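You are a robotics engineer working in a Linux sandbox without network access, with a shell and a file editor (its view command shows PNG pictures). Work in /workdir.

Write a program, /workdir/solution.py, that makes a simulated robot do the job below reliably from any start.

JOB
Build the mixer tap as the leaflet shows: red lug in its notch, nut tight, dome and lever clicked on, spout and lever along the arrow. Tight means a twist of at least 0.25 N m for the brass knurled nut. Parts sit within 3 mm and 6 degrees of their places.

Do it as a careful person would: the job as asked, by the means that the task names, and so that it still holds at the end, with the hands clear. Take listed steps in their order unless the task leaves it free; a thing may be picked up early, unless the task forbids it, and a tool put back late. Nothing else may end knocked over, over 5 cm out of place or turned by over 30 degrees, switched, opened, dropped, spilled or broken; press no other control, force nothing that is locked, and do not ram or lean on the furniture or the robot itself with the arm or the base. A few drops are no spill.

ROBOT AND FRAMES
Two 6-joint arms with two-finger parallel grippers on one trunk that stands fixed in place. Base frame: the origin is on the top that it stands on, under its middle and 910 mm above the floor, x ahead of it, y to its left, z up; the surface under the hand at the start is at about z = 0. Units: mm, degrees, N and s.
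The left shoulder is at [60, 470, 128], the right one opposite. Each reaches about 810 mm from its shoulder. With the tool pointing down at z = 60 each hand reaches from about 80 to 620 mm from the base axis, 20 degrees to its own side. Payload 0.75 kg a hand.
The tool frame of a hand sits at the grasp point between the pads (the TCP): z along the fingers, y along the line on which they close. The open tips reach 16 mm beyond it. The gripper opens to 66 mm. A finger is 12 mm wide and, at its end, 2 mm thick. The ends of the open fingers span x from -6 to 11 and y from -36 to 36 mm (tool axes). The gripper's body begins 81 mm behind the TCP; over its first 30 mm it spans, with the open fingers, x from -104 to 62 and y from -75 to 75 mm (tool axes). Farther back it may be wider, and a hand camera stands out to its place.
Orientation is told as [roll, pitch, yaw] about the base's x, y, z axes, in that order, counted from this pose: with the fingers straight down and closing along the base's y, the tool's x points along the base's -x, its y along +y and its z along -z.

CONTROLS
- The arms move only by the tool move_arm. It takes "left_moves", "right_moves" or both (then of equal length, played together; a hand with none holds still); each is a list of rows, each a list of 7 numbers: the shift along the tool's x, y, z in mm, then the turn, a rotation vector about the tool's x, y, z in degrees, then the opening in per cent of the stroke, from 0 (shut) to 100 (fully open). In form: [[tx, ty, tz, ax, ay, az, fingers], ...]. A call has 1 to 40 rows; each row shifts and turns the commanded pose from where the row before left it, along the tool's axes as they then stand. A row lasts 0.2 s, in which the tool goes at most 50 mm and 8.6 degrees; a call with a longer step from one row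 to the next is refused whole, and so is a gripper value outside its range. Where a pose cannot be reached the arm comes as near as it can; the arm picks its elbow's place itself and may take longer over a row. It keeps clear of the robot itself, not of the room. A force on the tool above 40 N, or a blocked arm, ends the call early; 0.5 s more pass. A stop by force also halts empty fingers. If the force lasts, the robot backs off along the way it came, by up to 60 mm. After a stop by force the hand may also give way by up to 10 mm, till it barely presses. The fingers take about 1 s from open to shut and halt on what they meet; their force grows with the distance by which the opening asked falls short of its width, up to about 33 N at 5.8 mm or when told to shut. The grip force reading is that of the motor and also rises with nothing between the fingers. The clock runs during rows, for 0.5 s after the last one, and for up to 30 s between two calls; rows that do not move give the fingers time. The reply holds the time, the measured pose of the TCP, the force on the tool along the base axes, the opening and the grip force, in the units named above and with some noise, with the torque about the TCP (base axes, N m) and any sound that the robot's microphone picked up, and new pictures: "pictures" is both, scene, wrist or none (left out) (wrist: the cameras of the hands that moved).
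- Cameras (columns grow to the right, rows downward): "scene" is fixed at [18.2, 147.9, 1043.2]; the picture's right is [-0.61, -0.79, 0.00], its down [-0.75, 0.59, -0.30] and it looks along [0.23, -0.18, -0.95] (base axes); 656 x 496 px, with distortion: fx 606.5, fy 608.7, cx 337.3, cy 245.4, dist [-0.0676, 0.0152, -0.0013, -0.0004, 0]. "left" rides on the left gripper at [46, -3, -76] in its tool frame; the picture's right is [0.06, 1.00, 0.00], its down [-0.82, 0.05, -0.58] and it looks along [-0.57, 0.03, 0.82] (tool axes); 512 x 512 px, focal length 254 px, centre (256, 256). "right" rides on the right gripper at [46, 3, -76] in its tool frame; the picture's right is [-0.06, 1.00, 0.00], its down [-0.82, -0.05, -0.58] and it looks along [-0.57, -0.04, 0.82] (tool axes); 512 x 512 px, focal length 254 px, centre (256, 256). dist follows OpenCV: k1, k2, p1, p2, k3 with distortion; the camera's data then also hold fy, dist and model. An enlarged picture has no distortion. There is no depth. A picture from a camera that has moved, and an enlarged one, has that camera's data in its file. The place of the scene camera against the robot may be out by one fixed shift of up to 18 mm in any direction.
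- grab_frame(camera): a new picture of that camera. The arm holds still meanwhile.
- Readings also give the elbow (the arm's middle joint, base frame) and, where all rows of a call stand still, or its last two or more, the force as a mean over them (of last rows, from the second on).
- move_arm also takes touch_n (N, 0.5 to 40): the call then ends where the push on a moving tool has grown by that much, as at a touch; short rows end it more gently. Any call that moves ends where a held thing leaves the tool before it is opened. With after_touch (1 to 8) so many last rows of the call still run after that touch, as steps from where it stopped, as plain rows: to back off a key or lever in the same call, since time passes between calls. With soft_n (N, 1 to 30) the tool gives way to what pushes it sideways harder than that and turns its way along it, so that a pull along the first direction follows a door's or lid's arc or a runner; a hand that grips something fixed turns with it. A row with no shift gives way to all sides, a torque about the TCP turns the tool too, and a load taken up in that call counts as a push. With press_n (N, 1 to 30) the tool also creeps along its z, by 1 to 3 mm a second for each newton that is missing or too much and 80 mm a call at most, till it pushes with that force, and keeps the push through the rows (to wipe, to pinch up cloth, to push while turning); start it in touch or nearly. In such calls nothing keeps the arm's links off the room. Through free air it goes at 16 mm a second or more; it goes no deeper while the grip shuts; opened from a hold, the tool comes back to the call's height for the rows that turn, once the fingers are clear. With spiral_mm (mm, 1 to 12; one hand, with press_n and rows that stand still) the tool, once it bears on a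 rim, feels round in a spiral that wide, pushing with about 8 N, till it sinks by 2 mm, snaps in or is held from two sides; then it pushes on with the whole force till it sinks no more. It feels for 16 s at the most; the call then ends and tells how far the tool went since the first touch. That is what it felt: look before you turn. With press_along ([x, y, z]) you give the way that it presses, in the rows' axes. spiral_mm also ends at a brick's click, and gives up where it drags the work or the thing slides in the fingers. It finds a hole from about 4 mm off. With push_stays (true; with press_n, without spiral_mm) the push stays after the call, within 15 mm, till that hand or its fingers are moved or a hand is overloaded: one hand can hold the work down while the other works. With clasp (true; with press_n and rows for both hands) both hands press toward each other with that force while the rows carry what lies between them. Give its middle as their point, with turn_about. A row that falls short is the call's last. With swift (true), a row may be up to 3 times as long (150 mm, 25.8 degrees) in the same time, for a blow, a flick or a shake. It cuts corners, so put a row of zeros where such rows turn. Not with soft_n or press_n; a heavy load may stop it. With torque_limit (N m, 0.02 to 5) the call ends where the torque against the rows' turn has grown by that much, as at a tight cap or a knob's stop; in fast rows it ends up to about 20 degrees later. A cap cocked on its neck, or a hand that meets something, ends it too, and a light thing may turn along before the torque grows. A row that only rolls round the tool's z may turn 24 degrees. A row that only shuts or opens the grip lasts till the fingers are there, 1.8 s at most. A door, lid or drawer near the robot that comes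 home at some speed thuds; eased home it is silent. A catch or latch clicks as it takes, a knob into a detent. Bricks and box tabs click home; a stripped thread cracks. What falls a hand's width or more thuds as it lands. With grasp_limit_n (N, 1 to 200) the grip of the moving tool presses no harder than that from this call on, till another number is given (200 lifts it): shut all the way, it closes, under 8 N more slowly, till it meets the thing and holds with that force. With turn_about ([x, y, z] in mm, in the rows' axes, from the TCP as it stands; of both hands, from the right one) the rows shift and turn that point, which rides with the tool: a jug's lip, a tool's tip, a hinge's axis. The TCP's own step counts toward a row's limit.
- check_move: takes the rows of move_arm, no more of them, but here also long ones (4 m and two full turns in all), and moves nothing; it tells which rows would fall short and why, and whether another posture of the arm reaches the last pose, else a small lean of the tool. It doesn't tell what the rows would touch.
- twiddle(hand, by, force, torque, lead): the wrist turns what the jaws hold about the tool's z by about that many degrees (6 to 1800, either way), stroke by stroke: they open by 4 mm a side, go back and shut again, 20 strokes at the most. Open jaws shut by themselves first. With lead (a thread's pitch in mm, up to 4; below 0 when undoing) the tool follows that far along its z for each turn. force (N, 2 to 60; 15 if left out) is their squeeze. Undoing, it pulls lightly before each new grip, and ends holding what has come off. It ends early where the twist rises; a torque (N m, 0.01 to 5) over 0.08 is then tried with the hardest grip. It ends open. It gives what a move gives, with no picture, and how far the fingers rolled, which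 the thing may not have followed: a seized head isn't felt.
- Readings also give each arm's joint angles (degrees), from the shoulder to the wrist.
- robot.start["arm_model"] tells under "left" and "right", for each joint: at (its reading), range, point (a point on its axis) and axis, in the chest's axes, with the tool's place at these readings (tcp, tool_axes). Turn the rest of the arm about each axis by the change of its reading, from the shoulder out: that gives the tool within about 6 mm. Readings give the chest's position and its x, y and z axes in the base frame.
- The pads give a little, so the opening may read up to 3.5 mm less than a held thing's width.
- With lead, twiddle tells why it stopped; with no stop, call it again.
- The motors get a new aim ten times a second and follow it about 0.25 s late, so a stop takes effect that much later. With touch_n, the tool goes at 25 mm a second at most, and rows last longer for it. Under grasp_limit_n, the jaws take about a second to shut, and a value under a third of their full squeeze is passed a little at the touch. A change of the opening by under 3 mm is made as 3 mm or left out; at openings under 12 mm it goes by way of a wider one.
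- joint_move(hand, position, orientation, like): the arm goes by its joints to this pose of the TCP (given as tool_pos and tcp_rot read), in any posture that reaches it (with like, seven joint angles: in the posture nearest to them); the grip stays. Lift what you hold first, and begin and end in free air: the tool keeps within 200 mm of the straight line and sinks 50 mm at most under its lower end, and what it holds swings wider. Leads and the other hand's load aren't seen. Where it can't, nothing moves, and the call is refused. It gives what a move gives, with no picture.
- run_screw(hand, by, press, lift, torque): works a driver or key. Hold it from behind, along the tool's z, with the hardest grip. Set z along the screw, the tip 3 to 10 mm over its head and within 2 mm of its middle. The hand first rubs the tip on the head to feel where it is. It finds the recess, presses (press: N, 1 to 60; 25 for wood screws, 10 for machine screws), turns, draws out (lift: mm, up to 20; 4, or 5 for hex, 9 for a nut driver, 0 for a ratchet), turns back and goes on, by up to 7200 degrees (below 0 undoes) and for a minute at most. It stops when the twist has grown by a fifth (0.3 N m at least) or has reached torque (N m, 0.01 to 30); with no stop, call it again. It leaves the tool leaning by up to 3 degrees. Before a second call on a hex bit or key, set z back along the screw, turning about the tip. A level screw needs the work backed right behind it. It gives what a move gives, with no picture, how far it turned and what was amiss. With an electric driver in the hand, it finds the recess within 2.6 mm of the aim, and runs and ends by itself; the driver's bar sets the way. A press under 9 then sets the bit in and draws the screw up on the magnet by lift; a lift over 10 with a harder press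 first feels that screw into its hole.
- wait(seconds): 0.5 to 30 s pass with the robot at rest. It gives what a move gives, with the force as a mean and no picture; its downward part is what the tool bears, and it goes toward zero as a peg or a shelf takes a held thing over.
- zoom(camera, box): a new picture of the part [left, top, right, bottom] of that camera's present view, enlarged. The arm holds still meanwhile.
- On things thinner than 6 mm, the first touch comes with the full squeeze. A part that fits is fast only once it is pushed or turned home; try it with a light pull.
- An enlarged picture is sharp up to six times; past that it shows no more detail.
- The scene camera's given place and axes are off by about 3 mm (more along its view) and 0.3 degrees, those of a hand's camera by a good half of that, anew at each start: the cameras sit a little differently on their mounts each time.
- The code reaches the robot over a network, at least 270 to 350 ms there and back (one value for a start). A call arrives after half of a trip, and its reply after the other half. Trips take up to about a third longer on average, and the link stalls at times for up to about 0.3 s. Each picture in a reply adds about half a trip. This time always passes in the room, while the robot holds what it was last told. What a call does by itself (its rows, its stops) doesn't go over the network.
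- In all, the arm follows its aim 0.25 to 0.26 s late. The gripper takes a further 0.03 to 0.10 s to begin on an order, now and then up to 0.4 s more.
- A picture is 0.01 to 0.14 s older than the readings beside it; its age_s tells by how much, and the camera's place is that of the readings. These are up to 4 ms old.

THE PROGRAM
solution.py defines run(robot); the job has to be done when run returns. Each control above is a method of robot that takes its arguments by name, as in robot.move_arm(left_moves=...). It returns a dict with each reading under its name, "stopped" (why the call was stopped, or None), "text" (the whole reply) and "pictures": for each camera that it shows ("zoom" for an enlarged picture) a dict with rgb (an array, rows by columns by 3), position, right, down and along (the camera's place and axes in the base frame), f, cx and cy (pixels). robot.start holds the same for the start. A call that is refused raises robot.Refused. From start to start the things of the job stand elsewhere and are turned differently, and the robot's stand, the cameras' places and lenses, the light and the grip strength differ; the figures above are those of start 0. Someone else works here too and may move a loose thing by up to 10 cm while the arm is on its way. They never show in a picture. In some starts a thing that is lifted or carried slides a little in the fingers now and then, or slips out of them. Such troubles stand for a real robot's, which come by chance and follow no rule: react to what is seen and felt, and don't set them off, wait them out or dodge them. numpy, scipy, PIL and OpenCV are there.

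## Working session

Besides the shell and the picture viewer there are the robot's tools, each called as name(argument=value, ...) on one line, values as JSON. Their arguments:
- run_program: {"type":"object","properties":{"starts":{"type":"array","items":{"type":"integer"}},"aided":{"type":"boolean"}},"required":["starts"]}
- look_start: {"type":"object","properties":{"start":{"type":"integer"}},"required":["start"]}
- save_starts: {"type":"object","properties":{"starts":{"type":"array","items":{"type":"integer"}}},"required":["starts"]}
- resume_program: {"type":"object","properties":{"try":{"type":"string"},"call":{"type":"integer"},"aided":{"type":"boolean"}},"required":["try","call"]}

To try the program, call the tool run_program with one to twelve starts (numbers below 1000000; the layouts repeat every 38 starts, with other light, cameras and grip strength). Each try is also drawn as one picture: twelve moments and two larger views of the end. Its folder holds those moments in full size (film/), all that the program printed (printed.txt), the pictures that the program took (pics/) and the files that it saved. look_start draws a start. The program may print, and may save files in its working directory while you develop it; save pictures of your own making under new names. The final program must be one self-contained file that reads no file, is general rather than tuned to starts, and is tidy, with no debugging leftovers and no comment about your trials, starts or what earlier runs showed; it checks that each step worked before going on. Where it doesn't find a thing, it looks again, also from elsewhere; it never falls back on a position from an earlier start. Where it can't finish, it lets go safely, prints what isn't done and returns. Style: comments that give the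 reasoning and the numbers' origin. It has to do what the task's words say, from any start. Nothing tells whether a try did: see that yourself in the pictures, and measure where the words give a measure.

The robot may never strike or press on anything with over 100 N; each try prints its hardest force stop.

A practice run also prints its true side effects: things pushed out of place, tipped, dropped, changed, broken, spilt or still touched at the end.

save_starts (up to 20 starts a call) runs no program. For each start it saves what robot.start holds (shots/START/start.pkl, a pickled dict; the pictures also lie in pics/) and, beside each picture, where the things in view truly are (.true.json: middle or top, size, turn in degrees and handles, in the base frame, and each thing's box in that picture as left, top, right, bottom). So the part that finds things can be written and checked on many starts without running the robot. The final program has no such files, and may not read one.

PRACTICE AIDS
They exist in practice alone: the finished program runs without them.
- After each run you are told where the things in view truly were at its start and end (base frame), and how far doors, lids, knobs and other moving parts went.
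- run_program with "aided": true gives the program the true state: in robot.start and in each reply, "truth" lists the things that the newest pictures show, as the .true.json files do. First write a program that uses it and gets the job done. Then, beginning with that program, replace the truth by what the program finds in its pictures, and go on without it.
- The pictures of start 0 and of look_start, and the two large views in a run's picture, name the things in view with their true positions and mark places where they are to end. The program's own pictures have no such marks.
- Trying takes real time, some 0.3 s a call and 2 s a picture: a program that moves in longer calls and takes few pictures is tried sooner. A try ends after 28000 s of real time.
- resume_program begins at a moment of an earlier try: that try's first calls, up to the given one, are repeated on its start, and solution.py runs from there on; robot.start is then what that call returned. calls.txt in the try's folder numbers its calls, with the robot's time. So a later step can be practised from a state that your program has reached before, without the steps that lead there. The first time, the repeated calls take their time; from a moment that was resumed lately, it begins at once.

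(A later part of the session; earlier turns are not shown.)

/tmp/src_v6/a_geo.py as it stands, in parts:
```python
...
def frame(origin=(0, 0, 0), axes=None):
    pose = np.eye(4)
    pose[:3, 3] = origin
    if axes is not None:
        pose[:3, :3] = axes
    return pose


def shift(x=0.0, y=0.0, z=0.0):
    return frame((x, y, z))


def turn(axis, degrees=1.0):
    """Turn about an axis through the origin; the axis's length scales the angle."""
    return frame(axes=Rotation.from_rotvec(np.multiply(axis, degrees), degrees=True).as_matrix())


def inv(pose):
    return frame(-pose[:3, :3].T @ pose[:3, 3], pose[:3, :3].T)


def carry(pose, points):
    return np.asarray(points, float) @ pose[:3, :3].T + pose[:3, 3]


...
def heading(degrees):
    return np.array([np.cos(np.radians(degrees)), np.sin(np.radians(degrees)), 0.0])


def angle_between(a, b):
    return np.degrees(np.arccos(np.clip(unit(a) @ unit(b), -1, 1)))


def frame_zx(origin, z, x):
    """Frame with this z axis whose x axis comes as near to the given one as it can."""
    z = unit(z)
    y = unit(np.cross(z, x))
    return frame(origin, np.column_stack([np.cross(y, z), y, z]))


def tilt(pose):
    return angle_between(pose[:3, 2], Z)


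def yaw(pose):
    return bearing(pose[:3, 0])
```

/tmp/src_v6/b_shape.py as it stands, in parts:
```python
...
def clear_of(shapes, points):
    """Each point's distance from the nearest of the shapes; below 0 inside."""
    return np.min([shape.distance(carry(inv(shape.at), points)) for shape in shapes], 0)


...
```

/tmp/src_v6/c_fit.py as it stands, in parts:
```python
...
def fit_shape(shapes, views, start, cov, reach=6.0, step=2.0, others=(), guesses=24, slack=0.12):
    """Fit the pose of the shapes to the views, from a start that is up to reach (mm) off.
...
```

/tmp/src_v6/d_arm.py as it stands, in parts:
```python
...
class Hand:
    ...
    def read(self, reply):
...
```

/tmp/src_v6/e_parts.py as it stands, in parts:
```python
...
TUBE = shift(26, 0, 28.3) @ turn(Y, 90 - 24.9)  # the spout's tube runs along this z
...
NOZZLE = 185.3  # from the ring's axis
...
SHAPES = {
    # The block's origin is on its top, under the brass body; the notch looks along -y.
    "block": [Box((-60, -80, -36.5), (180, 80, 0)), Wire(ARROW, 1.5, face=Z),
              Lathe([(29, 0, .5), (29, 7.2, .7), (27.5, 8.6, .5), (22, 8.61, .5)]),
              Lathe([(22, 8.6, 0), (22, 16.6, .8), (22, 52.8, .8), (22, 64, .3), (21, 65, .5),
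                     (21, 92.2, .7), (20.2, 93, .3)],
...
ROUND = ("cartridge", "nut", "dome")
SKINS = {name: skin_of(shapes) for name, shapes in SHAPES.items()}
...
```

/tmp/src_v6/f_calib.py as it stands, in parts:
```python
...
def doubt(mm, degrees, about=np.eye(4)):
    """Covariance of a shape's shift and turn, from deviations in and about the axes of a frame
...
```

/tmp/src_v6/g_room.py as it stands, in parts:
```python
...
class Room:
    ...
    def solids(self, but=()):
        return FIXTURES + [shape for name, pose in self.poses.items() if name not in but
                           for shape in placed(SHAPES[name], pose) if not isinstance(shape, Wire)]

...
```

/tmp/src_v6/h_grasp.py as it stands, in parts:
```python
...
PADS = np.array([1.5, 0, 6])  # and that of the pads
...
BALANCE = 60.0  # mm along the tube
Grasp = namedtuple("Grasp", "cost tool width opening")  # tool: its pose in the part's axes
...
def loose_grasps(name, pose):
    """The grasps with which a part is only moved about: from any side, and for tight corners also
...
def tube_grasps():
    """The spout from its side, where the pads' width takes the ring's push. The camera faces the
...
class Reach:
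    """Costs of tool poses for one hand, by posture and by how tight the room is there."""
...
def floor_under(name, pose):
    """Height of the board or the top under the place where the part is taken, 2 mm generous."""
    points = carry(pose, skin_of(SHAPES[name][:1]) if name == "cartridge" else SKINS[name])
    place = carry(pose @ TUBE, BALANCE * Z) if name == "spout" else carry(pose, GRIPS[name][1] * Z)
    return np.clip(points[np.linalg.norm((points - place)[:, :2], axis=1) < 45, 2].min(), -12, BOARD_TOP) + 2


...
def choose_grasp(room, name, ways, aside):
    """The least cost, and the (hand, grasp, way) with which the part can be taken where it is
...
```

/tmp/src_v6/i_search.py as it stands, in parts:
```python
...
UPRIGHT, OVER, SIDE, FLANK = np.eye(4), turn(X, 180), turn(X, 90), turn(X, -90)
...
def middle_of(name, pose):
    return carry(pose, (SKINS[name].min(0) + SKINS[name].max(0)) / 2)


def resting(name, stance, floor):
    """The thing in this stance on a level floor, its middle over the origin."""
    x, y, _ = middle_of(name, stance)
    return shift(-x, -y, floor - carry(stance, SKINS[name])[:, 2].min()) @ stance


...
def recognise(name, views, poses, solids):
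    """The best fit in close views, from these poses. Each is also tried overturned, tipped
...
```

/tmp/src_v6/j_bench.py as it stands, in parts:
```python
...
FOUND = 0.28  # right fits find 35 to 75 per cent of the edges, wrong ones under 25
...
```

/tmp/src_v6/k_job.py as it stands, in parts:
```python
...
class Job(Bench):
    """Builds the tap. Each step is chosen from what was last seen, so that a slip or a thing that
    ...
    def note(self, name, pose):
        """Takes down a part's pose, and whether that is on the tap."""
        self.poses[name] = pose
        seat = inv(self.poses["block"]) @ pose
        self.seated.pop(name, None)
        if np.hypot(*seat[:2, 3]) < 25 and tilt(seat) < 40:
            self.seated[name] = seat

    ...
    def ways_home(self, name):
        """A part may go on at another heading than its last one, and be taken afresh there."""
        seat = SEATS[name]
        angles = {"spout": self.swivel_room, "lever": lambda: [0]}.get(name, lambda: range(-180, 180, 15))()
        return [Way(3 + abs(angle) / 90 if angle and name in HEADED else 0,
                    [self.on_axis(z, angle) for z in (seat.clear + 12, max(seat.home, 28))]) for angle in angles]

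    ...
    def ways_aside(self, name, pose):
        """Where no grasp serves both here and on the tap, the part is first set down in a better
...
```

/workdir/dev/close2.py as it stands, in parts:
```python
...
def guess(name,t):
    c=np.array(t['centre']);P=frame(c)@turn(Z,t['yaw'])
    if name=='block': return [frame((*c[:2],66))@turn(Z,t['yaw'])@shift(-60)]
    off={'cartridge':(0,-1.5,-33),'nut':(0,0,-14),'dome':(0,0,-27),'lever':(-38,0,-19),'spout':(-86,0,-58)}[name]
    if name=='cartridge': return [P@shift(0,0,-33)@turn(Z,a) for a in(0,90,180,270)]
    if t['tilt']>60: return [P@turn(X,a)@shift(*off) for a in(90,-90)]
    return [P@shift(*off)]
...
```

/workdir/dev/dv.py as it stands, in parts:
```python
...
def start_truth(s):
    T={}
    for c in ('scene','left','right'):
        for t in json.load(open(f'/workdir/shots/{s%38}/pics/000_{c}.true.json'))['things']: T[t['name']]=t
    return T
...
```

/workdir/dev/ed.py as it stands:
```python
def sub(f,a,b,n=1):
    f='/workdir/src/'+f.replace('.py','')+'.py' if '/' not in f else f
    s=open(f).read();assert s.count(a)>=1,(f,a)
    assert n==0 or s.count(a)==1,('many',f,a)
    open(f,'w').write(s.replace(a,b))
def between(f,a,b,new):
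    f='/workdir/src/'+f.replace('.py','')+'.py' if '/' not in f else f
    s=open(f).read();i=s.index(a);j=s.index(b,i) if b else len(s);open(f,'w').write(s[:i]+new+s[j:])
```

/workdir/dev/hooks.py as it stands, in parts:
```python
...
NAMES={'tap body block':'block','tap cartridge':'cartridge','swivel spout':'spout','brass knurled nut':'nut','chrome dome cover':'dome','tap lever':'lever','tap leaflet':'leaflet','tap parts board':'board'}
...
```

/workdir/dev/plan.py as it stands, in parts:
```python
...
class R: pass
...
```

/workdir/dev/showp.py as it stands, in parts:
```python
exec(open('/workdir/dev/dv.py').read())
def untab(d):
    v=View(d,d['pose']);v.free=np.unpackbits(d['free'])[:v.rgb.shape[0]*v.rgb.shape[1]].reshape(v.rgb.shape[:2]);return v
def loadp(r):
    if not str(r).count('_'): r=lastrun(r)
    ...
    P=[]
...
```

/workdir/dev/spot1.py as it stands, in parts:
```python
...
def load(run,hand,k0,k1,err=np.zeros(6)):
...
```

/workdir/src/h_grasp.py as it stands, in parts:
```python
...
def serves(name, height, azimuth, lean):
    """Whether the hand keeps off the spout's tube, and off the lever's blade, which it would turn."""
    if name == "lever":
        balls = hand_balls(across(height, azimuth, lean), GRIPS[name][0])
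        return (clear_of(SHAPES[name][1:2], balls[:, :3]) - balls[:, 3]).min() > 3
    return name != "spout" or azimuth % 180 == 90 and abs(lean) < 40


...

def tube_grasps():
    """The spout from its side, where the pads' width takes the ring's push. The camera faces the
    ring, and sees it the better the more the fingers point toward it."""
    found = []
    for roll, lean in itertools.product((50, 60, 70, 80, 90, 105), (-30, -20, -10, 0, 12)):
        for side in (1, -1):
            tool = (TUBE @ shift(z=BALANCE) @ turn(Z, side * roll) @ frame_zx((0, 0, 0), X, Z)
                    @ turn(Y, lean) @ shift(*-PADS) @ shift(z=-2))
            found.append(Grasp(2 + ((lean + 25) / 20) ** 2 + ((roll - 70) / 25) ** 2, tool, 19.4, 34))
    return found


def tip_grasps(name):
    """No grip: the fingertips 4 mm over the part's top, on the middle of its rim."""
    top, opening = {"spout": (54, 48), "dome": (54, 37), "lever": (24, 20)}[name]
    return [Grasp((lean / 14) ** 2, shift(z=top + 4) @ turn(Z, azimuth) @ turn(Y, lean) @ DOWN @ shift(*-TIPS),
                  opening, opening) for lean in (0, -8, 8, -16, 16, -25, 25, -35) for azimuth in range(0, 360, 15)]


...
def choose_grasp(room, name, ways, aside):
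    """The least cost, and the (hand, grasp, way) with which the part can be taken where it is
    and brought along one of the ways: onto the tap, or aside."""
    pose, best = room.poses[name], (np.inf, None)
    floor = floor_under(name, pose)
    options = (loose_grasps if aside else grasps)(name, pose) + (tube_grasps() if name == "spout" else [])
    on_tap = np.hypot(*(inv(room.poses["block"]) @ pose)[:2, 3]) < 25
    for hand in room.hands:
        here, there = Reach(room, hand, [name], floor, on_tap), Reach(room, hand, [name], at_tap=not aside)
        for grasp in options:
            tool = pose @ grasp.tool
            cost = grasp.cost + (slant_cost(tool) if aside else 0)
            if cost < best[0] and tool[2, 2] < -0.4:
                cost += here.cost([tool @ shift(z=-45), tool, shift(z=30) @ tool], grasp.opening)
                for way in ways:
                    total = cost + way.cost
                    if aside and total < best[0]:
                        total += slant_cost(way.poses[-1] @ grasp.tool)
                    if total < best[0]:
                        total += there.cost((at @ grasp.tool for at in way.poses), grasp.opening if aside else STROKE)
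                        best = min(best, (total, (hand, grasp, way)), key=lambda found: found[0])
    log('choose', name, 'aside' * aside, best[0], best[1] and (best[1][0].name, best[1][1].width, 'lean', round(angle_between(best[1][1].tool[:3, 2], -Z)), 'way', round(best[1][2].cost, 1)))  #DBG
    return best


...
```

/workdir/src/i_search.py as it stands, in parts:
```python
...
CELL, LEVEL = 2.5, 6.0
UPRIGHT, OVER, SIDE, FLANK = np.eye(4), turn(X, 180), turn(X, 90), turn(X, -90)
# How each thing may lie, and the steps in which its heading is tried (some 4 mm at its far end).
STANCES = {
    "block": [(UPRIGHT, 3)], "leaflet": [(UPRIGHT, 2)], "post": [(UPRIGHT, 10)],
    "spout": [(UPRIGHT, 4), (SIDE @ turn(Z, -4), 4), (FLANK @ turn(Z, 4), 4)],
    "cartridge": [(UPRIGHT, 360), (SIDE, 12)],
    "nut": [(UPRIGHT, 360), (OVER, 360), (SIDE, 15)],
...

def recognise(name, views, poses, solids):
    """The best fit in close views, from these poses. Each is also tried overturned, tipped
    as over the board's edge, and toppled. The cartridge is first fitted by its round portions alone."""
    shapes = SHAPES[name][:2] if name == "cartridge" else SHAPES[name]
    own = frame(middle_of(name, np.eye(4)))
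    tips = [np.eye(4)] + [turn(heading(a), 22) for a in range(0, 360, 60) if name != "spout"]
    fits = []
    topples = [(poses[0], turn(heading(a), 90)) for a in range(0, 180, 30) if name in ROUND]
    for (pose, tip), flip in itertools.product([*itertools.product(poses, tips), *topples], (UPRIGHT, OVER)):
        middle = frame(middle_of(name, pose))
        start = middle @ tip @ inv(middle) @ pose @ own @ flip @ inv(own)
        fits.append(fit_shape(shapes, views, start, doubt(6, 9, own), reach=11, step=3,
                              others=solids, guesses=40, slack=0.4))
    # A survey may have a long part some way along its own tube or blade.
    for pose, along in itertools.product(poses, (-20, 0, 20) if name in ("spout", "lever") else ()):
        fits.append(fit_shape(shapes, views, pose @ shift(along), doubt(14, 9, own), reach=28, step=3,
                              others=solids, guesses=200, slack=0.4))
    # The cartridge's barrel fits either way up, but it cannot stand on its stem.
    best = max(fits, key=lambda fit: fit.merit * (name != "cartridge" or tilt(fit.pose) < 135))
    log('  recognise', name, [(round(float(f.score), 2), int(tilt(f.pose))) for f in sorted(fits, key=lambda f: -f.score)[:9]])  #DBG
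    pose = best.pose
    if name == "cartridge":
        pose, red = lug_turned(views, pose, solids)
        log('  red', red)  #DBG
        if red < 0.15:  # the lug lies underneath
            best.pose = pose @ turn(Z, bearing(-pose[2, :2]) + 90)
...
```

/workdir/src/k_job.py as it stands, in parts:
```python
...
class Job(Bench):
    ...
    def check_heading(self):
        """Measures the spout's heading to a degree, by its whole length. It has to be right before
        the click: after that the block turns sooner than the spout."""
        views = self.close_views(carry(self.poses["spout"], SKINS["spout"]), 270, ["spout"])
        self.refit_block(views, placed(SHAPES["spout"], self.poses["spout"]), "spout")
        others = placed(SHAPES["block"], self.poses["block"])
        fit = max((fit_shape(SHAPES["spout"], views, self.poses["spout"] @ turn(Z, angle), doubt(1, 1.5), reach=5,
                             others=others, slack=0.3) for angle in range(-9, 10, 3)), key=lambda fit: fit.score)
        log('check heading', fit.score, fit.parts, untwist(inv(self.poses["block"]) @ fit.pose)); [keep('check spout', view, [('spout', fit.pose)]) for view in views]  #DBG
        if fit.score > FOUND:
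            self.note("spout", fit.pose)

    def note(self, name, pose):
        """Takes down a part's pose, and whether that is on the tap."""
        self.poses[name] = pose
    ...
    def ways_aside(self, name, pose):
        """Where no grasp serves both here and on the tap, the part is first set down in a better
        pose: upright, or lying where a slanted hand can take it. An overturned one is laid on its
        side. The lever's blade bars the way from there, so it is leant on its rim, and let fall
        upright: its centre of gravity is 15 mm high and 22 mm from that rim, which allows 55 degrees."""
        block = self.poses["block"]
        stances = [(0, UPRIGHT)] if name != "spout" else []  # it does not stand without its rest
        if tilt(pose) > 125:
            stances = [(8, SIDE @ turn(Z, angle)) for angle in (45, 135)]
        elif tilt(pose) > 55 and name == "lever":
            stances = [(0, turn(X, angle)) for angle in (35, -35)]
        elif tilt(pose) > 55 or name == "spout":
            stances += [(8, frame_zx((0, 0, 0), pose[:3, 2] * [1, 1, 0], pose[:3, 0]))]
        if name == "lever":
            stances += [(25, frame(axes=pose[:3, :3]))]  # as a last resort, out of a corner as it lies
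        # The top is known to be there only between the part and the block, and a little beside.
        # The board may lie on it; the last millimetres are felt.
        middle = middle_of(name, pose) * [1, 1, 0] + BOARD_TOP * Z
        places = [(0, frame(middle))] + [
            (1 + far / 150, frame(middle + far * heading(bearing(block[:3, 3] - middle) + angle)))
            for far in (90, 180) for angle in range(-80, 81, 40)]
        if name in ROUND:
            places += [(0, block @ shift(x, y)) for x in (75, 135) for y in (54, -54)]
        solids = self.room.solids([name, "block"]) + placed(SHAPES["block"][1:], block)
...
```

```bash
cd /workdir; grep -h "check heading" runs/*/log.txt | awk '{print $3}' | sort -n | awk '{a[NR]=$1} END{print NR, a[1],a[2],a[3],a[4],a[5],a[6],a[7],a[8],a[int(NR/10)],a[int(NR/2)],a[NR]}'; grep "check heading" runs/*/log.txt | sort -k3 -n | head -20 | cut -c1-200; echo; grep "^check spout" runs/*/log.txt | sort -k3 -n | head -24 | cut -c1-200; cat dev/plan.py | head -50; cat dev/hooks.py
```

```text
113 0.36 0.36 0.39 0.4 0.41 0.41 0.42 0.42 0.43 0.5 0.64
runs/035_start94/log.txt:check heading 0.36 [(0.19, 293), (0.56, 350), (0.27, 206)] [-0.68  0.58  8.32  0.65 -0.32 -4.14]
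runs/055_start118/log.txt:check heading 0.36 [(0.35, 473), (0.39, 408), (0.34, 262)] [-0.27  0.94  9.14  1.66 -0.48  0.55]
runs/036_start94/log.txt:check heading 0.39 [(0.45, 557), (0.39, 341), (0.3, 325)] [ -0.09   0.21   8.35  -0.01  -0.02 177.96]
runs/034_start92/log.txt:check heading 0.4 [(0.38, 297), (0.52, 372), (0.29, 321)] [ 0.06 -1.17  9.88  0.19 -0.78  0.07]
runs/035_start95/log.txt:check heading 0.41 [(0.31, 290), (0.44, 378), (0.47, 267)] [ 0.18 -0.08  9.83  0.4  -0.46  0.34]
runs/037_start101/log.txt:check heading 0.41 [(0.41, 417), (0.48, 425), (0.33, 291)] [ 0.37  1.91  9.61  2.19 -0.45 -1.58]
runs/037_start102/log.txt:check heading 0.42 [(0.43, 297), (0.55, 415), (0.23, 299)] [-2.3  -1.85  9.01 -1.97  0.81 -0.08]
runs/047_start112/log.txt:check heading 0.42 [(0.57, 496), (0.36, 394), (0.18, 217)] [-0.   -0.64  9.56 -1.11  0.37 -1.46]
runs/056_start192/log.txt:check heading 0.42 [(0.45, 358), (0.47, 417), (0.31, 288)] [-0.9   0.54 10.93  2.56  0.71  0.83]
runs/047_start110/log.txt:check heading 0.43 [(0.42, 684), (0.42, 386), (0.46, 306)] [  -0.23   -0.21   32.95    1.65    1.67 -108.75]
runs/055_start118/log.txt:check heading 0.43 [(0.41, 700), (0.53, 404), (0.21, 109)] [-1.22  0.93 49.91  2.34  4.03  0.59]
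runs/056_start192/log.txt:check heading 0.43 [(0.53, 341), (0.48, 436), (0.24, 285)] [-1.39  1.09 13.24  2.05  0.99 -1.23]
runs/035_start97/log.txt:check heading 0.44 [(0.32, 152), (0.5, 423), (0.4, 182)] [ 0.88 -0.33  9.91 -0.26  0.47 -0.87]
runs/035_start99/log.txt:check heading 0.44 [(0.36, 301), (0.56, 367), (0.3, 178)] [ 0.08 -0.55  9.02 -0.22 -0.28 -0.61]
runs/036_start94/log.txt:check heading 0.44 [(0.55, 365), (0.35, 432), (0.46, 185)] [  0.5    0.07   8.59  -1.12   0.55 179.03]
runs/037_start104/log.txt:check heading 0.44 [(0.48, 355), (0.38, 415), (0.48, 285)] [ 0.38 -0.25  8.66 -0.68 -0.12  0.6 ]
runs/034_start93/log.txt:check heading 0.45 [(0.34, 163), (0.5, 427), (0.42, 201)] [ 0.53 -0.01  9.9   0.46  0.17 -0.36]
runs/036_start94/log.txt:check heading 0.45 [(0.59, 397), (0.41, 447), (0.33, 300)] [ -0.18   0.27   9.39   0.76  -0.02 172.75]
runs/037_start104/log.txt:check heading 0.45 [(0.51, 349), (0.38, 416), (0.46, 286)] [ 0.29  0.3   9.85 -0.56 -0.08 -0.81]
runs/047_start110/log.txt:check heading 0.45 [(0.5, 396), (0.55, 438), (0.24, 295)] [-2.07 -0.94  9.14  0.39  1.79 -0.76]

runs/027_start52/log.txt:check spout 0.14 [(0.13, 657), (0.19, 183), (0.07, 43)] [  1.22  -0.17 104.    -2.37  -3.45 -46.07]
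runs/026_start52/log.txt:check spout 0.15 [(0.12, 632), (0.27, 180)] [  1.26  -0.34 106.99  -3.69  -5.21  61.57]
runs/030_start67/log.txt:check spout 0.2 [(0.24, 590), (0.15, 273), (0.17, 118)] [   1.01   -1.23   13.57   -0.38   -0.5  -148.87]
runs/056_start179/log.txt:check spout 0.23 [(0.34, 591), (0.08, 334), (0.03, 61)] [ -0.4    0.68  11.14   0.6    0.56 -82.18]
runs/013_start13/log.txt:check spout 0.3 [-0.37 -1.02  0.63 -0.07  0.13  0.15] 0.08 [13.72 16.24 81.64  6.07 -0.69 -1.24]
runs/030_start67/log.txt:check spout 0.33 [(0.25, 317), (0.4, 229), (0.49, 43)] [-0.13 -0.18  7.49 -0.01 -0.53 -0.08]
runs/014_start13/log.txt:check spout 0.37 [ 0.58  0.44  0.57 -0.18 -0.31  0.17] 0.41 [-0.19 -0.2  10.16 -0.23 -0.02  0.23]
runs/033_start84/log.txt:check spout 0.37 [(0.43, 338), (0.28, 216), (0.36, 34)] [ 0.09  0.18  8.62 -0.33 -0.1   7.81]
runs/026_start47/log.txt:check spout 0.38 [(0.38, 295), (0.39, 205)] [ 0.2  -0.03  7.41  0.22 -0.34 -2.1 ]
runs/055_start124/log.txt:check spout 0.38 [(0.39, 803), (0.35, 190), (0.0, 1)] [-0.47  1.29 66.62  1.63  3.38  4.33]
runs/015_start13/log.txt:check spout 0.39 [-0.08  1.12  0.28 -0.14 -0.11  0.02] 0.46 [-0.75 -2.22  8.54 -2.78  0.73  0.98]
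runs/026_start53/log.txt:check spout 0.39 [(0.36, 329), (0.42, 165), (0.4, 86)] [ 0.09  0.02  8.68 -0.1  -0.61  0.03]
runs/028_start62/log.txt:check spout 0.39 [(0.34, 326), (0.49, 133)] [ 0.23 -0.87 10.2  -0.46 -1.32 -1.73]
runs/033_start86/log.txt:check spout 0.39 [(0.34, 336), (0.51, 214), (0.14, 24)] [-0.8  -0.47 14.36  1.3  -1.68 -0.44]
runs/033_start87/log.txt:check spout 0.39 [(0.36, 317), (0.48, 149), (0.24, 44)] [ 0.12 -0.5  10.68  0.22 -1.03 -2.27]
runs/022_start12/log.txt:check spout 0.4 [(0.35, 332), (0.5, 194), (0.4, 118)] [-0.98 -0.09  8.64 -0.68 -0.54  1.38]
runs/023_start32/log.txt:check spout 0.4 [(0.38, 338), (0.43, 226), (0.41, 119)] [-0.3  -0.13  9.11  0.   -0.41  1.16]
runs/031_start75/log.txt:check spout 0.4 [(0.41, 785), (0.35, 164)] [-0.06  1.6  67.54 -1.98  5.22  1.75]
runs/026_start51/log.txt:check spout 0.41 [(0.31, 276), (0.61, 185), (0.28, 72)] [ 0.46  1.81  6.43  1.45 -0.66  0.73]
runs/027_start53/log.txt:check spout 0.41 [(0.37, 323), (0.44, 167), (0.5, 79)] [ 0.07  0.01  9.04 -0.06 -0.45 -0.43]
runs/030_start64/log.txt:check spout 0.41 [(0.4, 247), (0.51, 196), (0.13, 71)] [ 0.18  0.05  7.07  0.26 -0.68  0.81]
runs/022_start2/log.txt:check spout 0.42 [(0.38, 342), (0.5, 235), (0.33, 65)] [-0.11 -0.08  8.75  0.29 -0.18 -2.43]
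runs/023_start5/log.txt:check spout 0.42 [(0.43, 319), (0.42, 168)] [-0.41 -0.43  9.67  0.86 -0.05 -1.03]
runs/027_start55/log.txt:check spout 0.42 [(0.43, 321), (0.48, 157), (0.27, 75)] [-0.12 -0.12  7.71  0.09  0.1  -0.2 ]
exec(open('/workdir/dev/dv.py').read())
import os;os.chdir('/tmp');exec(open('/workdir/dev/hooks.py').read())
OUT=[]
def log(*a): OUT.append(' '.join(str(round(float(x),1) if isinstance(x,(float,np.floating)) else x) for x in a))
class R: pass
for s in map(int,sys.argv[1:]):
    r=R();r.start=pickle.load(open(f'/workdir/shots/{s}/start.pkl','rb'));T={NAMES.get(k,k):v for k,v in start_truth(s).items()}
    j=Job(r);OUT.clear();t0=time.time()
    for n in T:
        if n!='board': j.poses[n+"'s room"*(n=='leaflet')]=guess(n,T[n])[0]
    j.poses['post']=frame((*T['board']['centre'][:2],9))@turn(Z,T['board']['yaw'])@shift(202,103) if 'board' in T else shift(392,-212,9)
    if T['spout']['tilt']<20: j.poses['post']=j.poses['spout']@shift(NOZZLE)
    for n in SEATS:
        if n in T:
            for P in guess(n,T[n]):
                j.poses[n]=P
                cc,c=choose_grasp(j.room,n,j.ways_home(n),False)
                if cc>12: choose_grasp(j.room,n,j.ways_aside(n),True);continue
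                a=yaw(inv(j.poses['block'])@c[2].poses[-1]) if n in HEADED else 0
                if n=='spout' and (abs(a)>1 or c[1].width<30):
                    j.note(n,j.on_axis(60,a));k=choose_stroke(j.room,n,[g for g in grasps(n) if g.cost<3],j.on_axis(11,a),-a);j.seated.pop(n)
        j.note(n,j.on_axis(SEATS[n].home))
        if n=='spout': j.fast.add(n);choose_stroke(j.room,n,swivel_grasps(),j.poses[n],-4)
        if n=='nut': choose_stroke(j.room,n,[g for g in grasps(n) if g.cost<3],j.poses[n],-300)
    import re
    print(s,f'{time.time()-t0:.0f}s',re.sub(r"np.float64|[(),']|choose |lean |way |ight|eft|\.0\b| 19.4| 54.4| 35.2| 48.7| 55.2| 45\b|tridge|troke",'',' | '.join(OUT)),flush=True)
import pickle,os,time,traceback
np.set_printoptions(precision=2,suppress=True,linewidth=190)
LOG=open('log.txt','w')
def log(*a): print(*[round(float(x),2) if isinstance(x,(float,np.floating)) else x for x in a],file=LOG,flush=True)
NAMES={'tap body block':'block','tap cartridge':'cartridge','swivel spout':'spout','brass knurled nut':'nut','chrome dome cover':'dome','tap lever':'lever','tap leaflet':'leaflet','tap parts board':'board'}
def truth(r): return {NAMES.get(t['name'],t['name']):t for t in r.get('truth',[])}
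def tab(view): return {'rgb':view.rgb,'f':view.f,'cx':view.centre[0],'cy':view.centre[1],'pose':view.pose,'free':np.packbits(view.free)}
PICS=open('pics.pkl','wb')
def keep(tag,v,items): pickle.dump((tag,tab(v),[(n,p) for n,p in items]),PICS);PICS.flush()
def extra(r): return [l for l in r['text'].split('\n') if l and not any(l.startswith(k) for k in('time_s','stops so','stopped in','left_','right_','chest','left joints','right joints'))]
def txt(h):
    r=h.reply
    return f"t={r['time_s']} gap={h.gap} F={h.force.round(1)} T={h.torque}"
def heard(h):
    if h.reply['stopped'] or extra(h.reply): log('    !!',txt(h),h.reply['stopped'],extra(h.reply))
def guess(name,t):
    c=np.array(t['centre']);P=frame(c)@turn(Z,t['yaw'])
    if name=='block': return [frame((*c[:2],BLOCK_TOP))@turn(Z,t['yaw'])@shift(-60)]
    if name=='leaflet': return [frame((*c[:2],0))@turn(Z,t['yaw']+90)@shift(-96.5)]
    off={'cartridge':(0,1.5,-33),'nut':(0,0,-14),'dome':(0,0,-27),'lever':(-38,0,-19),'spout':(-86,0,-58)}[name]
    if t['tilt']>60: return [P@turn(X,a)@shift(*off) for a in(90,-90)]
    return [P@shift(*off)]
def dump(V,B):
    pickle.dump(([dict(tab(v),tag='survey',hand=v.hand.name,q=v.q,raw=v.pose) for v in V],B,{}),open('survey2.pkl','wb'))
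```

```bash
cd /workdir; cat > /tmp/e1.py <<'EOF'
exec(open('/workdir/dev/ed.py').read())
sub('i_search','''    "spout": [(UPRIGHT, 4), (SIDE @ turn(Z, -4), 4), (FLANK @ turn(Z, 4), 4)],
''','''    # Off its rest, the spout lies on its ring and its nozzle: either way up, or on either side.
    "spout": [(stance, 4) for stance in (UPRIGHT, turn(Y, 22), OVER @ turn(Y, 17), *SPOUT_SIDES)],
''')
sub('i_search','''turn(X, 90), turn(X, -90)
''','''turn(X, 90), turn(X, -90)
SPOUT_SIDES = SIDE @ turn(Z, -4), FLANK @ turn(Z, 4)
''')
between('i_search','def recognise(','    # A survey may have a long part','''def recognise(name, views, poses, solids):
    """The best fit in close views, from these poses. Each is also tried overturned, tipped as over
    the board's edge, and toppled; the spout, rolled about its tube. The cartridge is first fitted by
    its round portions alone."""
    shapes = SHAPES[name][:2] if name == "cartridge" else SHAPES[name]
    own = frame(middle_of(name, np.eye(4)))
    if name == "spout":
        starts = [pose @ TUBE @ turn(Z, roll) @ inv(TUBE) for pose in poses for roll in range(0, 360, 45)]
    else:
        tips = [np.eye(4)] + [turn(heading(a), 22) for a in range(0, 360, 60)]
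        topples = [(poses[0], turn(heading(a), 90)) for a in range(0, 180, 30) if name in ROUND]
        starts = []
        for (pose, tip), flip in itertools.product([*itertools.product(poses, tips), *topples], (UPRIGHT, OVER)):
            middle = frame(middle_of(name, pose))
            starts.append(middle @ tip @ inv(middle) @ pose @ own @ flip @ inv(own))
    fits = [fit_shape(shapes, views, start, doubt(6, 9, own), reach=11, step=3, others=solids, guesses=40, slack=0.4)
            for start in starts]
''')
sub('k_job','''        if fit.score > FOUND:
            self.note("spout", fit.pose)
''','''        if fit.score > FOUND:
            self.note("spout", fit.pose)
        else:  # from nearby, the bare body may pass for the ring
            del self.poses["spout"], self.seated["spout"]
''')
between('k_job','''        stances = [(0, UPRIGHT)] if name != "spout"''','''        if name == "lever":
            stances += [(25''','''        stances = [(0, UPRIGHT)]
        if name == "spout":  # it does not stand upright without its rest
            stances = [(8, stance) for stance in SPOUT_SIDES]
        elif tilt(pose) > 125:
            stances = [(8, SIDE @ turn(Z, angle)) for angle in (45, 135)]
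        elif tilt(pose) > 55 and name == "lever":
            stances = [(0, turn(X, angle)) for angle in (35, -35)]
        elif tilt(pose) > 55:
            stances += [(8, frame_zx((0, 0, 0), pose[:3, 2] * [1, 1, 0], pose[:3, 0]))]
''')
between('h_grasp','def tube_grasps(','def tip_grasps','''def tube_grasps(aside):
    """The spout from its side, where the pads' width takes the ring's push; to be moved aside, also
    from below. The camera faces the ring, and sees it the better the more the fingers point toward it."""
    rolls = [(((roll - 70) / 25) ** 2, roll) for roll in (50, 60, 70, 80, 90, 105)]
    rolls += [(2, roll) for roll in (120, 135, 150) if aside]
    found = []
    for (cost, roll), lean, side in itertools.product(rolls, (-30, -20, -10, 0, 12), (1, -1)):
        tool = (TUBE @ shift(z=BALANCE) @ turn(Z, side * roll) @ frame_zx((0, 0, 0), X, Z)
                @ turn(Y, lean) @ shift(*-PADS) @ shift(z=-2))
        found.append(Grasp(2 + cost + ((lean + 25) / 20) ** 2, tool, 19.4, 34))
    return found


''')
sub('h_grasp','tube_grasps() if name','tube_grasps(aside) if name')
EOF
python3 /tmp/e1.py; cat dev/ed.py; diff -r /tmp/src_v6 src; cat dev/build.sh; cat dev/absent.py | head -30
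```

```text
def sub(f,a,b,n=1):
    f='/workdir/src/'+f.replace('.py','')+'.py' if '/' not in f else f
    s=open(f).read();assert s.count(a)>=1,(f,a)
    assert n==0 or s.count(a)==1,('many',f,a)
    open(f,'w').write(s.replace(a,b))
def between(f,a,b,new):
    f='/workdir/src/'+f.replace('.py','')+'.py' if '/' not in f else f
    s=open(f).read();i=s.index(a);j=s.index(b,i) if b else len(s);open(f,'w').write(s[:i]+new+s[j:])
diff -r /tmp/src_v6/h_grasp.py src/h_grasp.py
63,65c63,67
< def tube_grasps():
<     """The spout from its side, where the pads' width takes the ring's push. The camera faces the
<     ring, and sees it the better the more the fingers point toward it."""
---
> def tube_grasps(aside):
>     """The spout from its side, where the pads' width takes the ring's push; to be moved aside, also
>     from below. The camera faces the ring, and sees it the better the more the fingers point toward it."""
>     rolls = [(((roll - 70) / 25) ** 2, roll) for roll in (50, 60, 70, 80, 90, 105)]
>     rolls += [(2, roll) for roll in (120, 135, 150) if aside]
67,71c69,72
<     for roll, lean in itertools.product((50, 60, 70, 80, 90, 105), (-30, -20, -10, 0, 12)):
<         for side in (1, -1):
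<             tool = (TUBE @ shift(z=BALANCE) @ turn(Z, side * roll) @ frame_zx((0, 0, 0), X, Z)
<                     @ turn(Y, lean) @ shift(*-PADS) @ shift(z=-2))
<             found.append(Grasp(2 + ((lean + 25) / 20) ** 2 + ((roll - 70) / 25) ** 2, tool, 19.4, 34))
---
>     for (cost, roll), lean, side in itertools.product(rolls, (-30, -20, -10, 0, 12), (1, -1)):
>         tool = (TUBE @ shift(z=BALANCE) @ turn(Z, side * roll) @ frame_zx((0, 0, 0), X, Z)
>                 @ turn(Y, lean) @ shift(*-PADS) @ shift(z=-2))
>         found.append(Grasp(2 + cost + ((lean + 25) / 20) ** 2, tool, 19.4, 34))
130c131
<     options = (loose_grasps if aside else grasps)(name, pose) + (tube_grasps() if name == "spout" else [])
---
>     options = (loose_grasps if aside else grasps)(name, pose) + (tube_grasps(aside) if name == "spout" else [])
diff -r /tmp/src_v6/i_search.py src/i_search.py
6a7
> SPOUT_SIDES = SIDE @ turn(Z, -4), FLANK @ turn(Z, 4)
10c11,12
<     "spout": [(UPRIGHT, 4), (SIDE @ turn(Z, -4), 4), (FLANK @ turn(Z, 4), 4)],
---
>     # Off its rest, the spout lies on its ring and its nozzle: either way up, or on either side.
>     "spout": [(stance, 4) for stance in (UPRIGHT, turn(Y, 22), OVER @ turn(Y, 17), *SPOUT_SIDES)],
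163,164c165,167
<     """The best fit in close views, from these poses. Each is also tried overturned, tipped
<     as over the board's edge, and toppled. The cartridge is first fitted by its round portions alone."""
---
>     """The best fit in close views, from these poses. Each is also tried overturned, tipped as over
>     the board's edge, and toppled; the spout, rolled about its tube. The cartridge is first fitted by
>     its round portions alone."""
167,174c170,180
<     tips = [np.eye(4)] + [turn(heading(a), 22) for a in range(0, 360, 60) if name != "spout"]
<     fits = []
<     topples = [(poses[0], turn(heading(a), 90)) for a in range(0, 180, 30) if name in ROUND]
<     for (pose, tip), flip in itertools.product([*itertools.product(poses, tips), *topples], (UPRIGHT, OVER)):
<         middle = frame(middle_of(name, pose))
<         start = middle @ tip @ inv(middle) @ pose @ own @ flip @ inv(own)
<         fits.append(fit_shape(shapes, views, start, doubt(6, 9, own), reach=11, step=3,
<                               others=solids, guesses=40, slack=0.4))
---
>     if name == "spout":
>         starts = [pose @ TUBE @ turn(Z, roll) @ inv(TUBE) for pose in poses for roll in range(0, 360, 45)]
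>     else:
>         tips = [np.eye(4)] + [turn(heading(a), 22) for a in range(0, 360, 60)]
>         topples = [(poses[0], turn(heading(a), 90)) for a in range(0, 180, 30) if name in ROUND]
>         starts = []
>         for (pose, tip), flip in itertools.product([*itertools.product(poses, tips), *topples], (UPRIGHT, OVER)):
>             middle = frame(middle_of(name, pose))
>             starts.append(middle @ tip @ inv(middle) @ pose @ own @ flip @ inv(own))
>     fits = [fit_shape(shapes, views, start, doubt(6, 9, own), reach=11, step=3, others=solids, guesses=40, slack=0.4)
>             for start in starts]
diff -r /tmp/src_v6/k_job.py src/k_job.py
143a144,145
>         else:  # from nearby, the bare body may pass for the ring
>             del self.poses["spout"], self.seated["spout"]
301,302c303,306
<         stances = [(0, UPRIGHT)] if name != "spout" else []  # it does not stand without its rest
<         if tilt(pose) > 125:
---
>         stances = [(0, UPRIGHT)]
>         if name == "spout":  # it does not stand upright without its rest
>             stances = [(8, stance) for stance in SPOUT_SIDES]
>         elif tilt(pose) > 125:
306c310
<         elif tilt(pose) > 55 or name == "spout":
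---
>         elif tilt(pose) > 55:
#!/bin/bash
# usage: build.sh [extra files] -> solution.py (development build, with hooks)
cd /workdir; (for f in src/[a-y]_*.py dev/hooks.py "$@"; do cat $f; echo; done) > solution.py; python3 -m py_compile solution.py
exec(open('/workdir/dev/showp.py').read().split("if __name__")[0])
def log(*a): pass
order=list(SEATS)
for r in sorted(glob.glob('/workdir/runs/02[67]_*')):
    P=loadp(r);out=[]
    done=set()
    for i in range(len(P)-1,3,-1):
        if P[i][0].startswith('check') and P[i-1][0]==P[i][0] and P[i-2][0]=='block':
            have=P[i][0].split()[1]
            if have in done: continue
            done.add(have)
            views=[untab(P[i][1]),untab(P[i-1][1])]
            items=P[i-2][2]+P[i][2];B=items[0][1]
            for name in [have]+order[order.index(have)+1:][:1]:
                others=[s for n,T in items if n!=name for s in placed(SHAPES[n],T)]
                if name!=have and order.index(name)<=max(order.index(n) for n,_ in items if n!='block'): continue
                fit=max((fit_shape(SHAPES[name],views,B@shift(z=z),doubt((1.5,1.5,4),(2.5,2.5,4)),reach=6,others=others,guesses=60,slack=.3) for z in np.arange(SEATS[name].home,SEATS[name].rests+12,8)),key=lambda f:f.merit)
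                out.append(f"{'+' if name==have else '-'}{name[:3]} {fit.score:.2f}/{fit.merit:.2f}")
    print(r[-10:],' '.join(out[::-1]),flush=True)
```

```bash
cd /workdir; cat > dev/plan7.py <<'EOF'
# planner check: the spout lying overturned or nose down at random places
exec(open('/workdir/dev/plan.py').read().split('for s in')[0])
rng=np.random.default_rng(int(sys.argv[1]))
for s in map(int,sys.argv[2:]):
    r=R();r.start=pickle.load(open(f'/workdir/shots/{s}/start.pkl','rb'));T={NAMES.get(k,k):v for k,v in start_truth(s).items()}
    j=Job(r)
    for n in T:
        if n!='board': j.poses[n+"'s room"*(n=='leaflet')]=guess(n,T[n])[0]
    j.poses['post']=frame((*T['board']['centre'][:2],9))@turn(Z,T['board']['yaw'])@shift(202,103) if 'board' in T else shift(392,-212,9)
    if T['spout']['tilt']<20: j.poses['post']=j.poses['spout']@shift(NOZZLE)
    m0=middle_of('spout',j.poses['spout']);n='spout'
    for tag,st in (('over',OVER@turn(Y,17)),('over',OVER@turn(Y,17)),('nose',turn(Y,22))):
        for k in range(500):
            f=rng.uniform(0,1);c=m0*f+(1-f)*j.poses['block'][:3,3]+rng.normal(size=3)*50
            P=frame((c[0],c[1],0))@turn(Z,rng.uniform(0,360))@resting(n,st,0)
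            if clear_of(j.room.solids([n]),carry(P,SKINS[n])).min()>3: break
        j.poses[n]=P;t0=time.time();out='%s %s y%.0f'%(tag,c[:2].round(),yaw(P))
        for k in range(4):
            cc,c=choose_grasp(j.room,n,j.ways_home(n),False)
            if cc>12:
                oc,o=choose_grasp(j.room,n,j.ways_aside(n,j.poses[n]),True)
                if o is not None and (c is None or (oc<cc+3 and not k)):
                    j.poses[n]=o[2].poses[-1];out+=' A(%.0f>%.0f %s w%.0f %s)'%(cc,oc,o[0].name[0],o[1].width,middle_of(n,j.poses[n])[:2].round());continue
            break
        print(s,'%.0fs'%(time.time()-t0),out,'NONE' if c is None else 'home %.0f w%.0f'%(cc,c[1].width),flush=True)
EOF
(timeout 500 python3 dev/plan7.py 1 17 3 5 9 > /tmp/p1.txt 2>&1 &); timeout 500 python3 dev/plan7.py 2 12 20 25 31 > /tmp/p2.txt 2>&1; sleep 20; cat /tmp/p1.txt /tmp/p2.txt
```

```text
17 1s over [ 216. -198.] y22 A(inf>25 r w19 [ 216. -198.]) home 4 w19
17 1s over [ 140. -141.] y-58 NONE
17 0s nose [103. -63.] y-99 home 0 w54
3 1s over [ 186. -149.] y-180 A(inf>26 r w19 [  96. -157.]) home 5 w19
3 1s over [ 264. -167.] y22 A(inf>27 r w19 [ 182. -205.]) home 7 w19
3 0s nose [ 164. -143.] y158 home 1 w54
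5 1s over [ 312. -196.] y152 A(inf>27 r w19 [ 145. -128.]) home 7 w19
5 1s over [ 280. -272.] y142 A(inf>25 r w19 [ 280. -272.]) home 7 w19
5 0s nose [ 233. -195.] y-5 home 6 w54
9 2s over [ 159. -215.] y85 A(inf>23 r w19 [ 159. -215.]) home 5 w54
9 1s over [ 277. -177.] y-52 A(inf>25 r w19 [ 277. -177.]) home 6 w19
9 0s nose [ 292. -157.] y57 home 2 w54
12 1s over [ 282. -160.] y67 NONE
12 1s over [ 381. -300.] y38 A(inf>23 r w19 [ 381. -300.]) home 4 w19
12 0s nose [ 366. -247.] y-111 home 7 w54
20 1s over [ 189. -245.] y139 NONE
20 1s over [ 406. -316.] y71 NONE
20 0s nose [ 123. -203.] y-179 home 4 w54
25 1s over [ 241. -245.] y168 A(inf>24 r w19 [ 241. -245.]) home 8 w54
25 1s over [ 309. -203.] y-145 NONE
25 0s nose [ 196. -201.] y96 home 1 w54
31 1s over [ 220. -225.] y18 A(inf>24 r w19 [ 220. -225.]) home 5 w19
31 1s over [ 327. -263.] y112 NONE
31 0s nose [ 191. -172.] y174 home 6 w54
```

```bash
cd /workdir; cat > /tmp/t1.py <<'EOF'
exec(open('/workdir/dev/dv.py').read())
a=np.radians(np.arange(0,360,2))
def circ(x,r,z): return np.c_[x+r*np.cos(a),r*np.sin(a),z+0*a]
ring=np.vstack([circ(0,27.2,0),circ(0,27.2,54)]);noz=np.vstack([circ(NOZZLE,r,z) for r,z in ((11.4,69.5),(12.7,79.2),(12.7,112.7),(9.6,115.7))])
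c=carry(TUBE,BALANCE*Z)
for roll in range(0,181,10):
    best=None
    for p in np.arange(-40,40,.1):
        T=turn(Y,p)@turn(X,roll)@turn(Y,20)
        d=carry(T,ring)[:,2].min()-carry(T,noz)[:,2].min()
        if best is None or abs(d)<best[0]: best=abs(d),p,carry(T,c)[2]-carry(T,ring)[:,2].min()
    print(roll,np.round(best[1:],1))
EOF
python3 /tmp/t1.py; cat src/g_room.py | sed -n 1,75p
```

```text
0 [ 2.3 29.4]
10 [ 2.4 29.8]
20 [ 2.8 30.5]
30 [ 3.3 30.9]
40 [ 3.7 30.9]
50 [ 4.1 30.1]
60 [ 4.4 28.6]
70 [ 4.6 26.3]
80 [ 4.6 23.4]
90 [ 4.3 21.5]
100 [ 4.6 25.5]
110 [ 4.8 28.7]
120 [ 4.9 31.1]
130 [ 4.9 32.5]
140 [ 4.7 33.3]
150 [ 4.2 33.5]
160 [ 3.7 33. ]
170 [ 3.3 32.1]
180 [ 3.1 31.7]
# ---------------------------------------------------------------------------------------------
# Keeping clear: the hand and arm as balls, the room as solids
# ---------------------------------------------------------------------------------------------
# Rows of x, y, z, radius in the tool's axes; a finger's y counts from its pad.
FINGER = np.array([(x, y, z, r) for xs, y, z, r in (
    ((-1, 4, 8), 1.5, 14.5, 1.5), ((-3, 3, 8), 3, 7, 3), ((-3, 7), 5, -3, 5), ((-6, 7), 8, -16, 8),
    ((-10, 7), 14, -33, 12), ((-14, 6), 20, -55, 16)) for x in xs])
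GRIPPER = np.array([(x, y, -99, 20) for x in (-25, 8, 42) for y in (-57, -20, 20, 57)]
                   + [(46, 0, -80, 16), (-55, 0, -103, 22), (-84, 0, -105, 26), (-90, 0, -130, 26)]
                   + [(0, 0, z, 45) for z in (-135, -170, -200)])
# The trunk with its foot, and the arms' bases, as wide as the robot itself keeps its arms off them.
FIXTURES = [Lathe([(54, 0, 0), (54, 55, 0)]), Lathe([(25, 0, 0), (25, 900, 0)])] + [
    Lathe([(radius, 0, 0), (radius, top, 0)], at=shift(60, y))
    for y in (470, -470) for radius, top in ((110, 70), (75, 170))]
BOARD_TOP = 9.0


def hand_balls(tool, gap):
    finger = FINGER + [0, gap / 2, 0, 0]
    balls = np.vstack([finger, finger * [1, -1, 1, 1], GRIPPER])
    balls[:, :3] = carry(tool, balls[:, :3])
    return balls


def arm_balls(hand, q, gap):
    elbow, wrist, tool = hand.links.joints(q)
    return np.vstack([hand_balls(tool, gap), np.column_stack([np.linspace(elbow, wrist, 6), np.full(6, 42)])])


def load_balls(name, pose):
    return np.column_stack([carry(pose, SKINS[name]), np.zeros(len(SKINS[name]))])


class Room:
    """Where things are, as far as is known, and how freely an arm moves among them."""

    def __init__(self, hands):
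        self.hands = hands
        self.poses = {}

    def solids(self, but=()):
        return FIXTURES + [shape for name, pose in self.poses.items() if name not in but
                           for shape in placed(SHAPES[name], pose) if not isinstance(shape, Wire)]

    def gauge(self, hand, skip=(), floor=BOARD_TOP, at_tap=False):
        """A function that gives the clearance of each ball from all but the skipped things, and
        with at_tap, but for what stands on the tap's axis. Only one arm works at a time; the other
        one is parked."""
        other = self.hands[hand is self.hands[0]]
        beside = arm_balls(other, other.park, STROKE)[2 * len(FINGER) - 2:]
        shapes = self.solids([*skip, hand.load])
        if at_tap:
            shapes = [shape for shape in shapes if np.linalg.norm(
                carry(inv(self.poses["block"]), skin_of([shape]))[:, :2], axis=1).max() > 40]
        solids = [(shape, inv(shape.at)) for shape in shapes]

        def clearance(balls):
            points = balls[..., :3]
            apart = (cdist(points.reshape(-1, 3), beside[:, :3]) - beside[:, 3]).min(1) - 15
            return np.min([points[..., 2] - floor, apart.reshape(points.shape[:-1])] + [
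                shape.distance(carry(back, points)) for shape, back in solids], 0) - balls[..., 3]

        return clearance

    def route(self, hand, goal):
        """Joint angles of a way to the posture. Where the even swing is not clear by 25 mm (less
        near its ends, if they are tighter), it leads over postures with the arm raised."""
        clearance = self.gauge(hand)

        def free(path):
            balls = [arm_balls(hand, q, max(hand.gap, hand.opening)) for q in path]
            if hand.load:
                balls = [np.vstack([own, load_balls(hand.load, hand.links.tool(q) @ hand.hold)])
                         for own, q in zip(balls, path)]
            room = clearance(np.array(balls))
```

```bash
cd /workdir; cat > /tmp/e2.py <<'EOF'
s=open('/workdir/dev/plan7.py').read()
s=s.replace("        print(s,'%.0fs'","""        if c is None and len(os.environ.get('WHY','')):
            P=j.poses[n];W=j.ways_aside(n,P);fl=floor_under(n,P)
            for h in j.hands:
                here=Reach(j.room,h,[n],fl);there=Reach(j.room,h,[n])
                ok=[g for g in tube_grasps(True)+loose_grasps(n,P) if (P@g.tool)[2,2]<-.4 and here.cost([P@g.tool@shift(z=-45),P@g.tool,shift(z=30)@P@g.tool],g.opening)<np.inf]
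                print('    ',h.name,'floor',round(fl),'ways',len(W),'grasps',len(ok),sorted({int(angle_between((P@g.tool)[:3,2],-Z)) for g in ok}))
        print(s,'%.0fs'""")
open('/workdir/dev/plan7.py','w').write(s)
EOF
python3 /tmp/e2.py; WHY=1 timeout 500 python3 dev/plan7.py 2 12 20 25 31
```

```text
     left floor 11 ways 41 grasps 0 []
     right floor 11 ways 41 grasps 1 [29]
12 1s over [ 282. -160.] y67 NONE
12 1s over [ 381. -300.] y38 A(inf>23 r w19 [ 381. -300.]) home 4 w19
12 0s nose [ 366. -247.] y-111 home 7 w54
     left floor 11 ways 88 grasps 0 []
     right floor 11 ways 88 grasps 3 [29, 30, 34]
20 1s over [ 189. -245.] y139 NONE
     left floor 11 ways 101 grasps 0 []
     right floor 11 ways 101 grasps 2 [29, 30]
20 1s over [ 406. -316.] y71 NONE
20 0s nose [ 123. -203.] y-179 home 4 w54
25 1s over [ 241. -245.] y168 A(inf>24 r w19 [ 241. -245.]) home 8 w54
     left floor 11 ways 160 grasps 0 []
     right floor 11 ways 160 grasps 3 [34, 40, 47]
25 1s over [ 309. -203.] y-145 NONE
25 0s nose [ 196. -201.] y96 home 1 w54
31 1s over [ 220. -225.] y18 A(inf>24 r w19 [ 220. -225.]) home 5 w19
     left floor 11 ways 84 grasps 0 []
     right floor 11 ways 84 grasps 2 [30, 34]
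31 1s over [ 327. -263.] y112 NONE
31 0s nose [ 191. -172.] y174 home 6 w54
```

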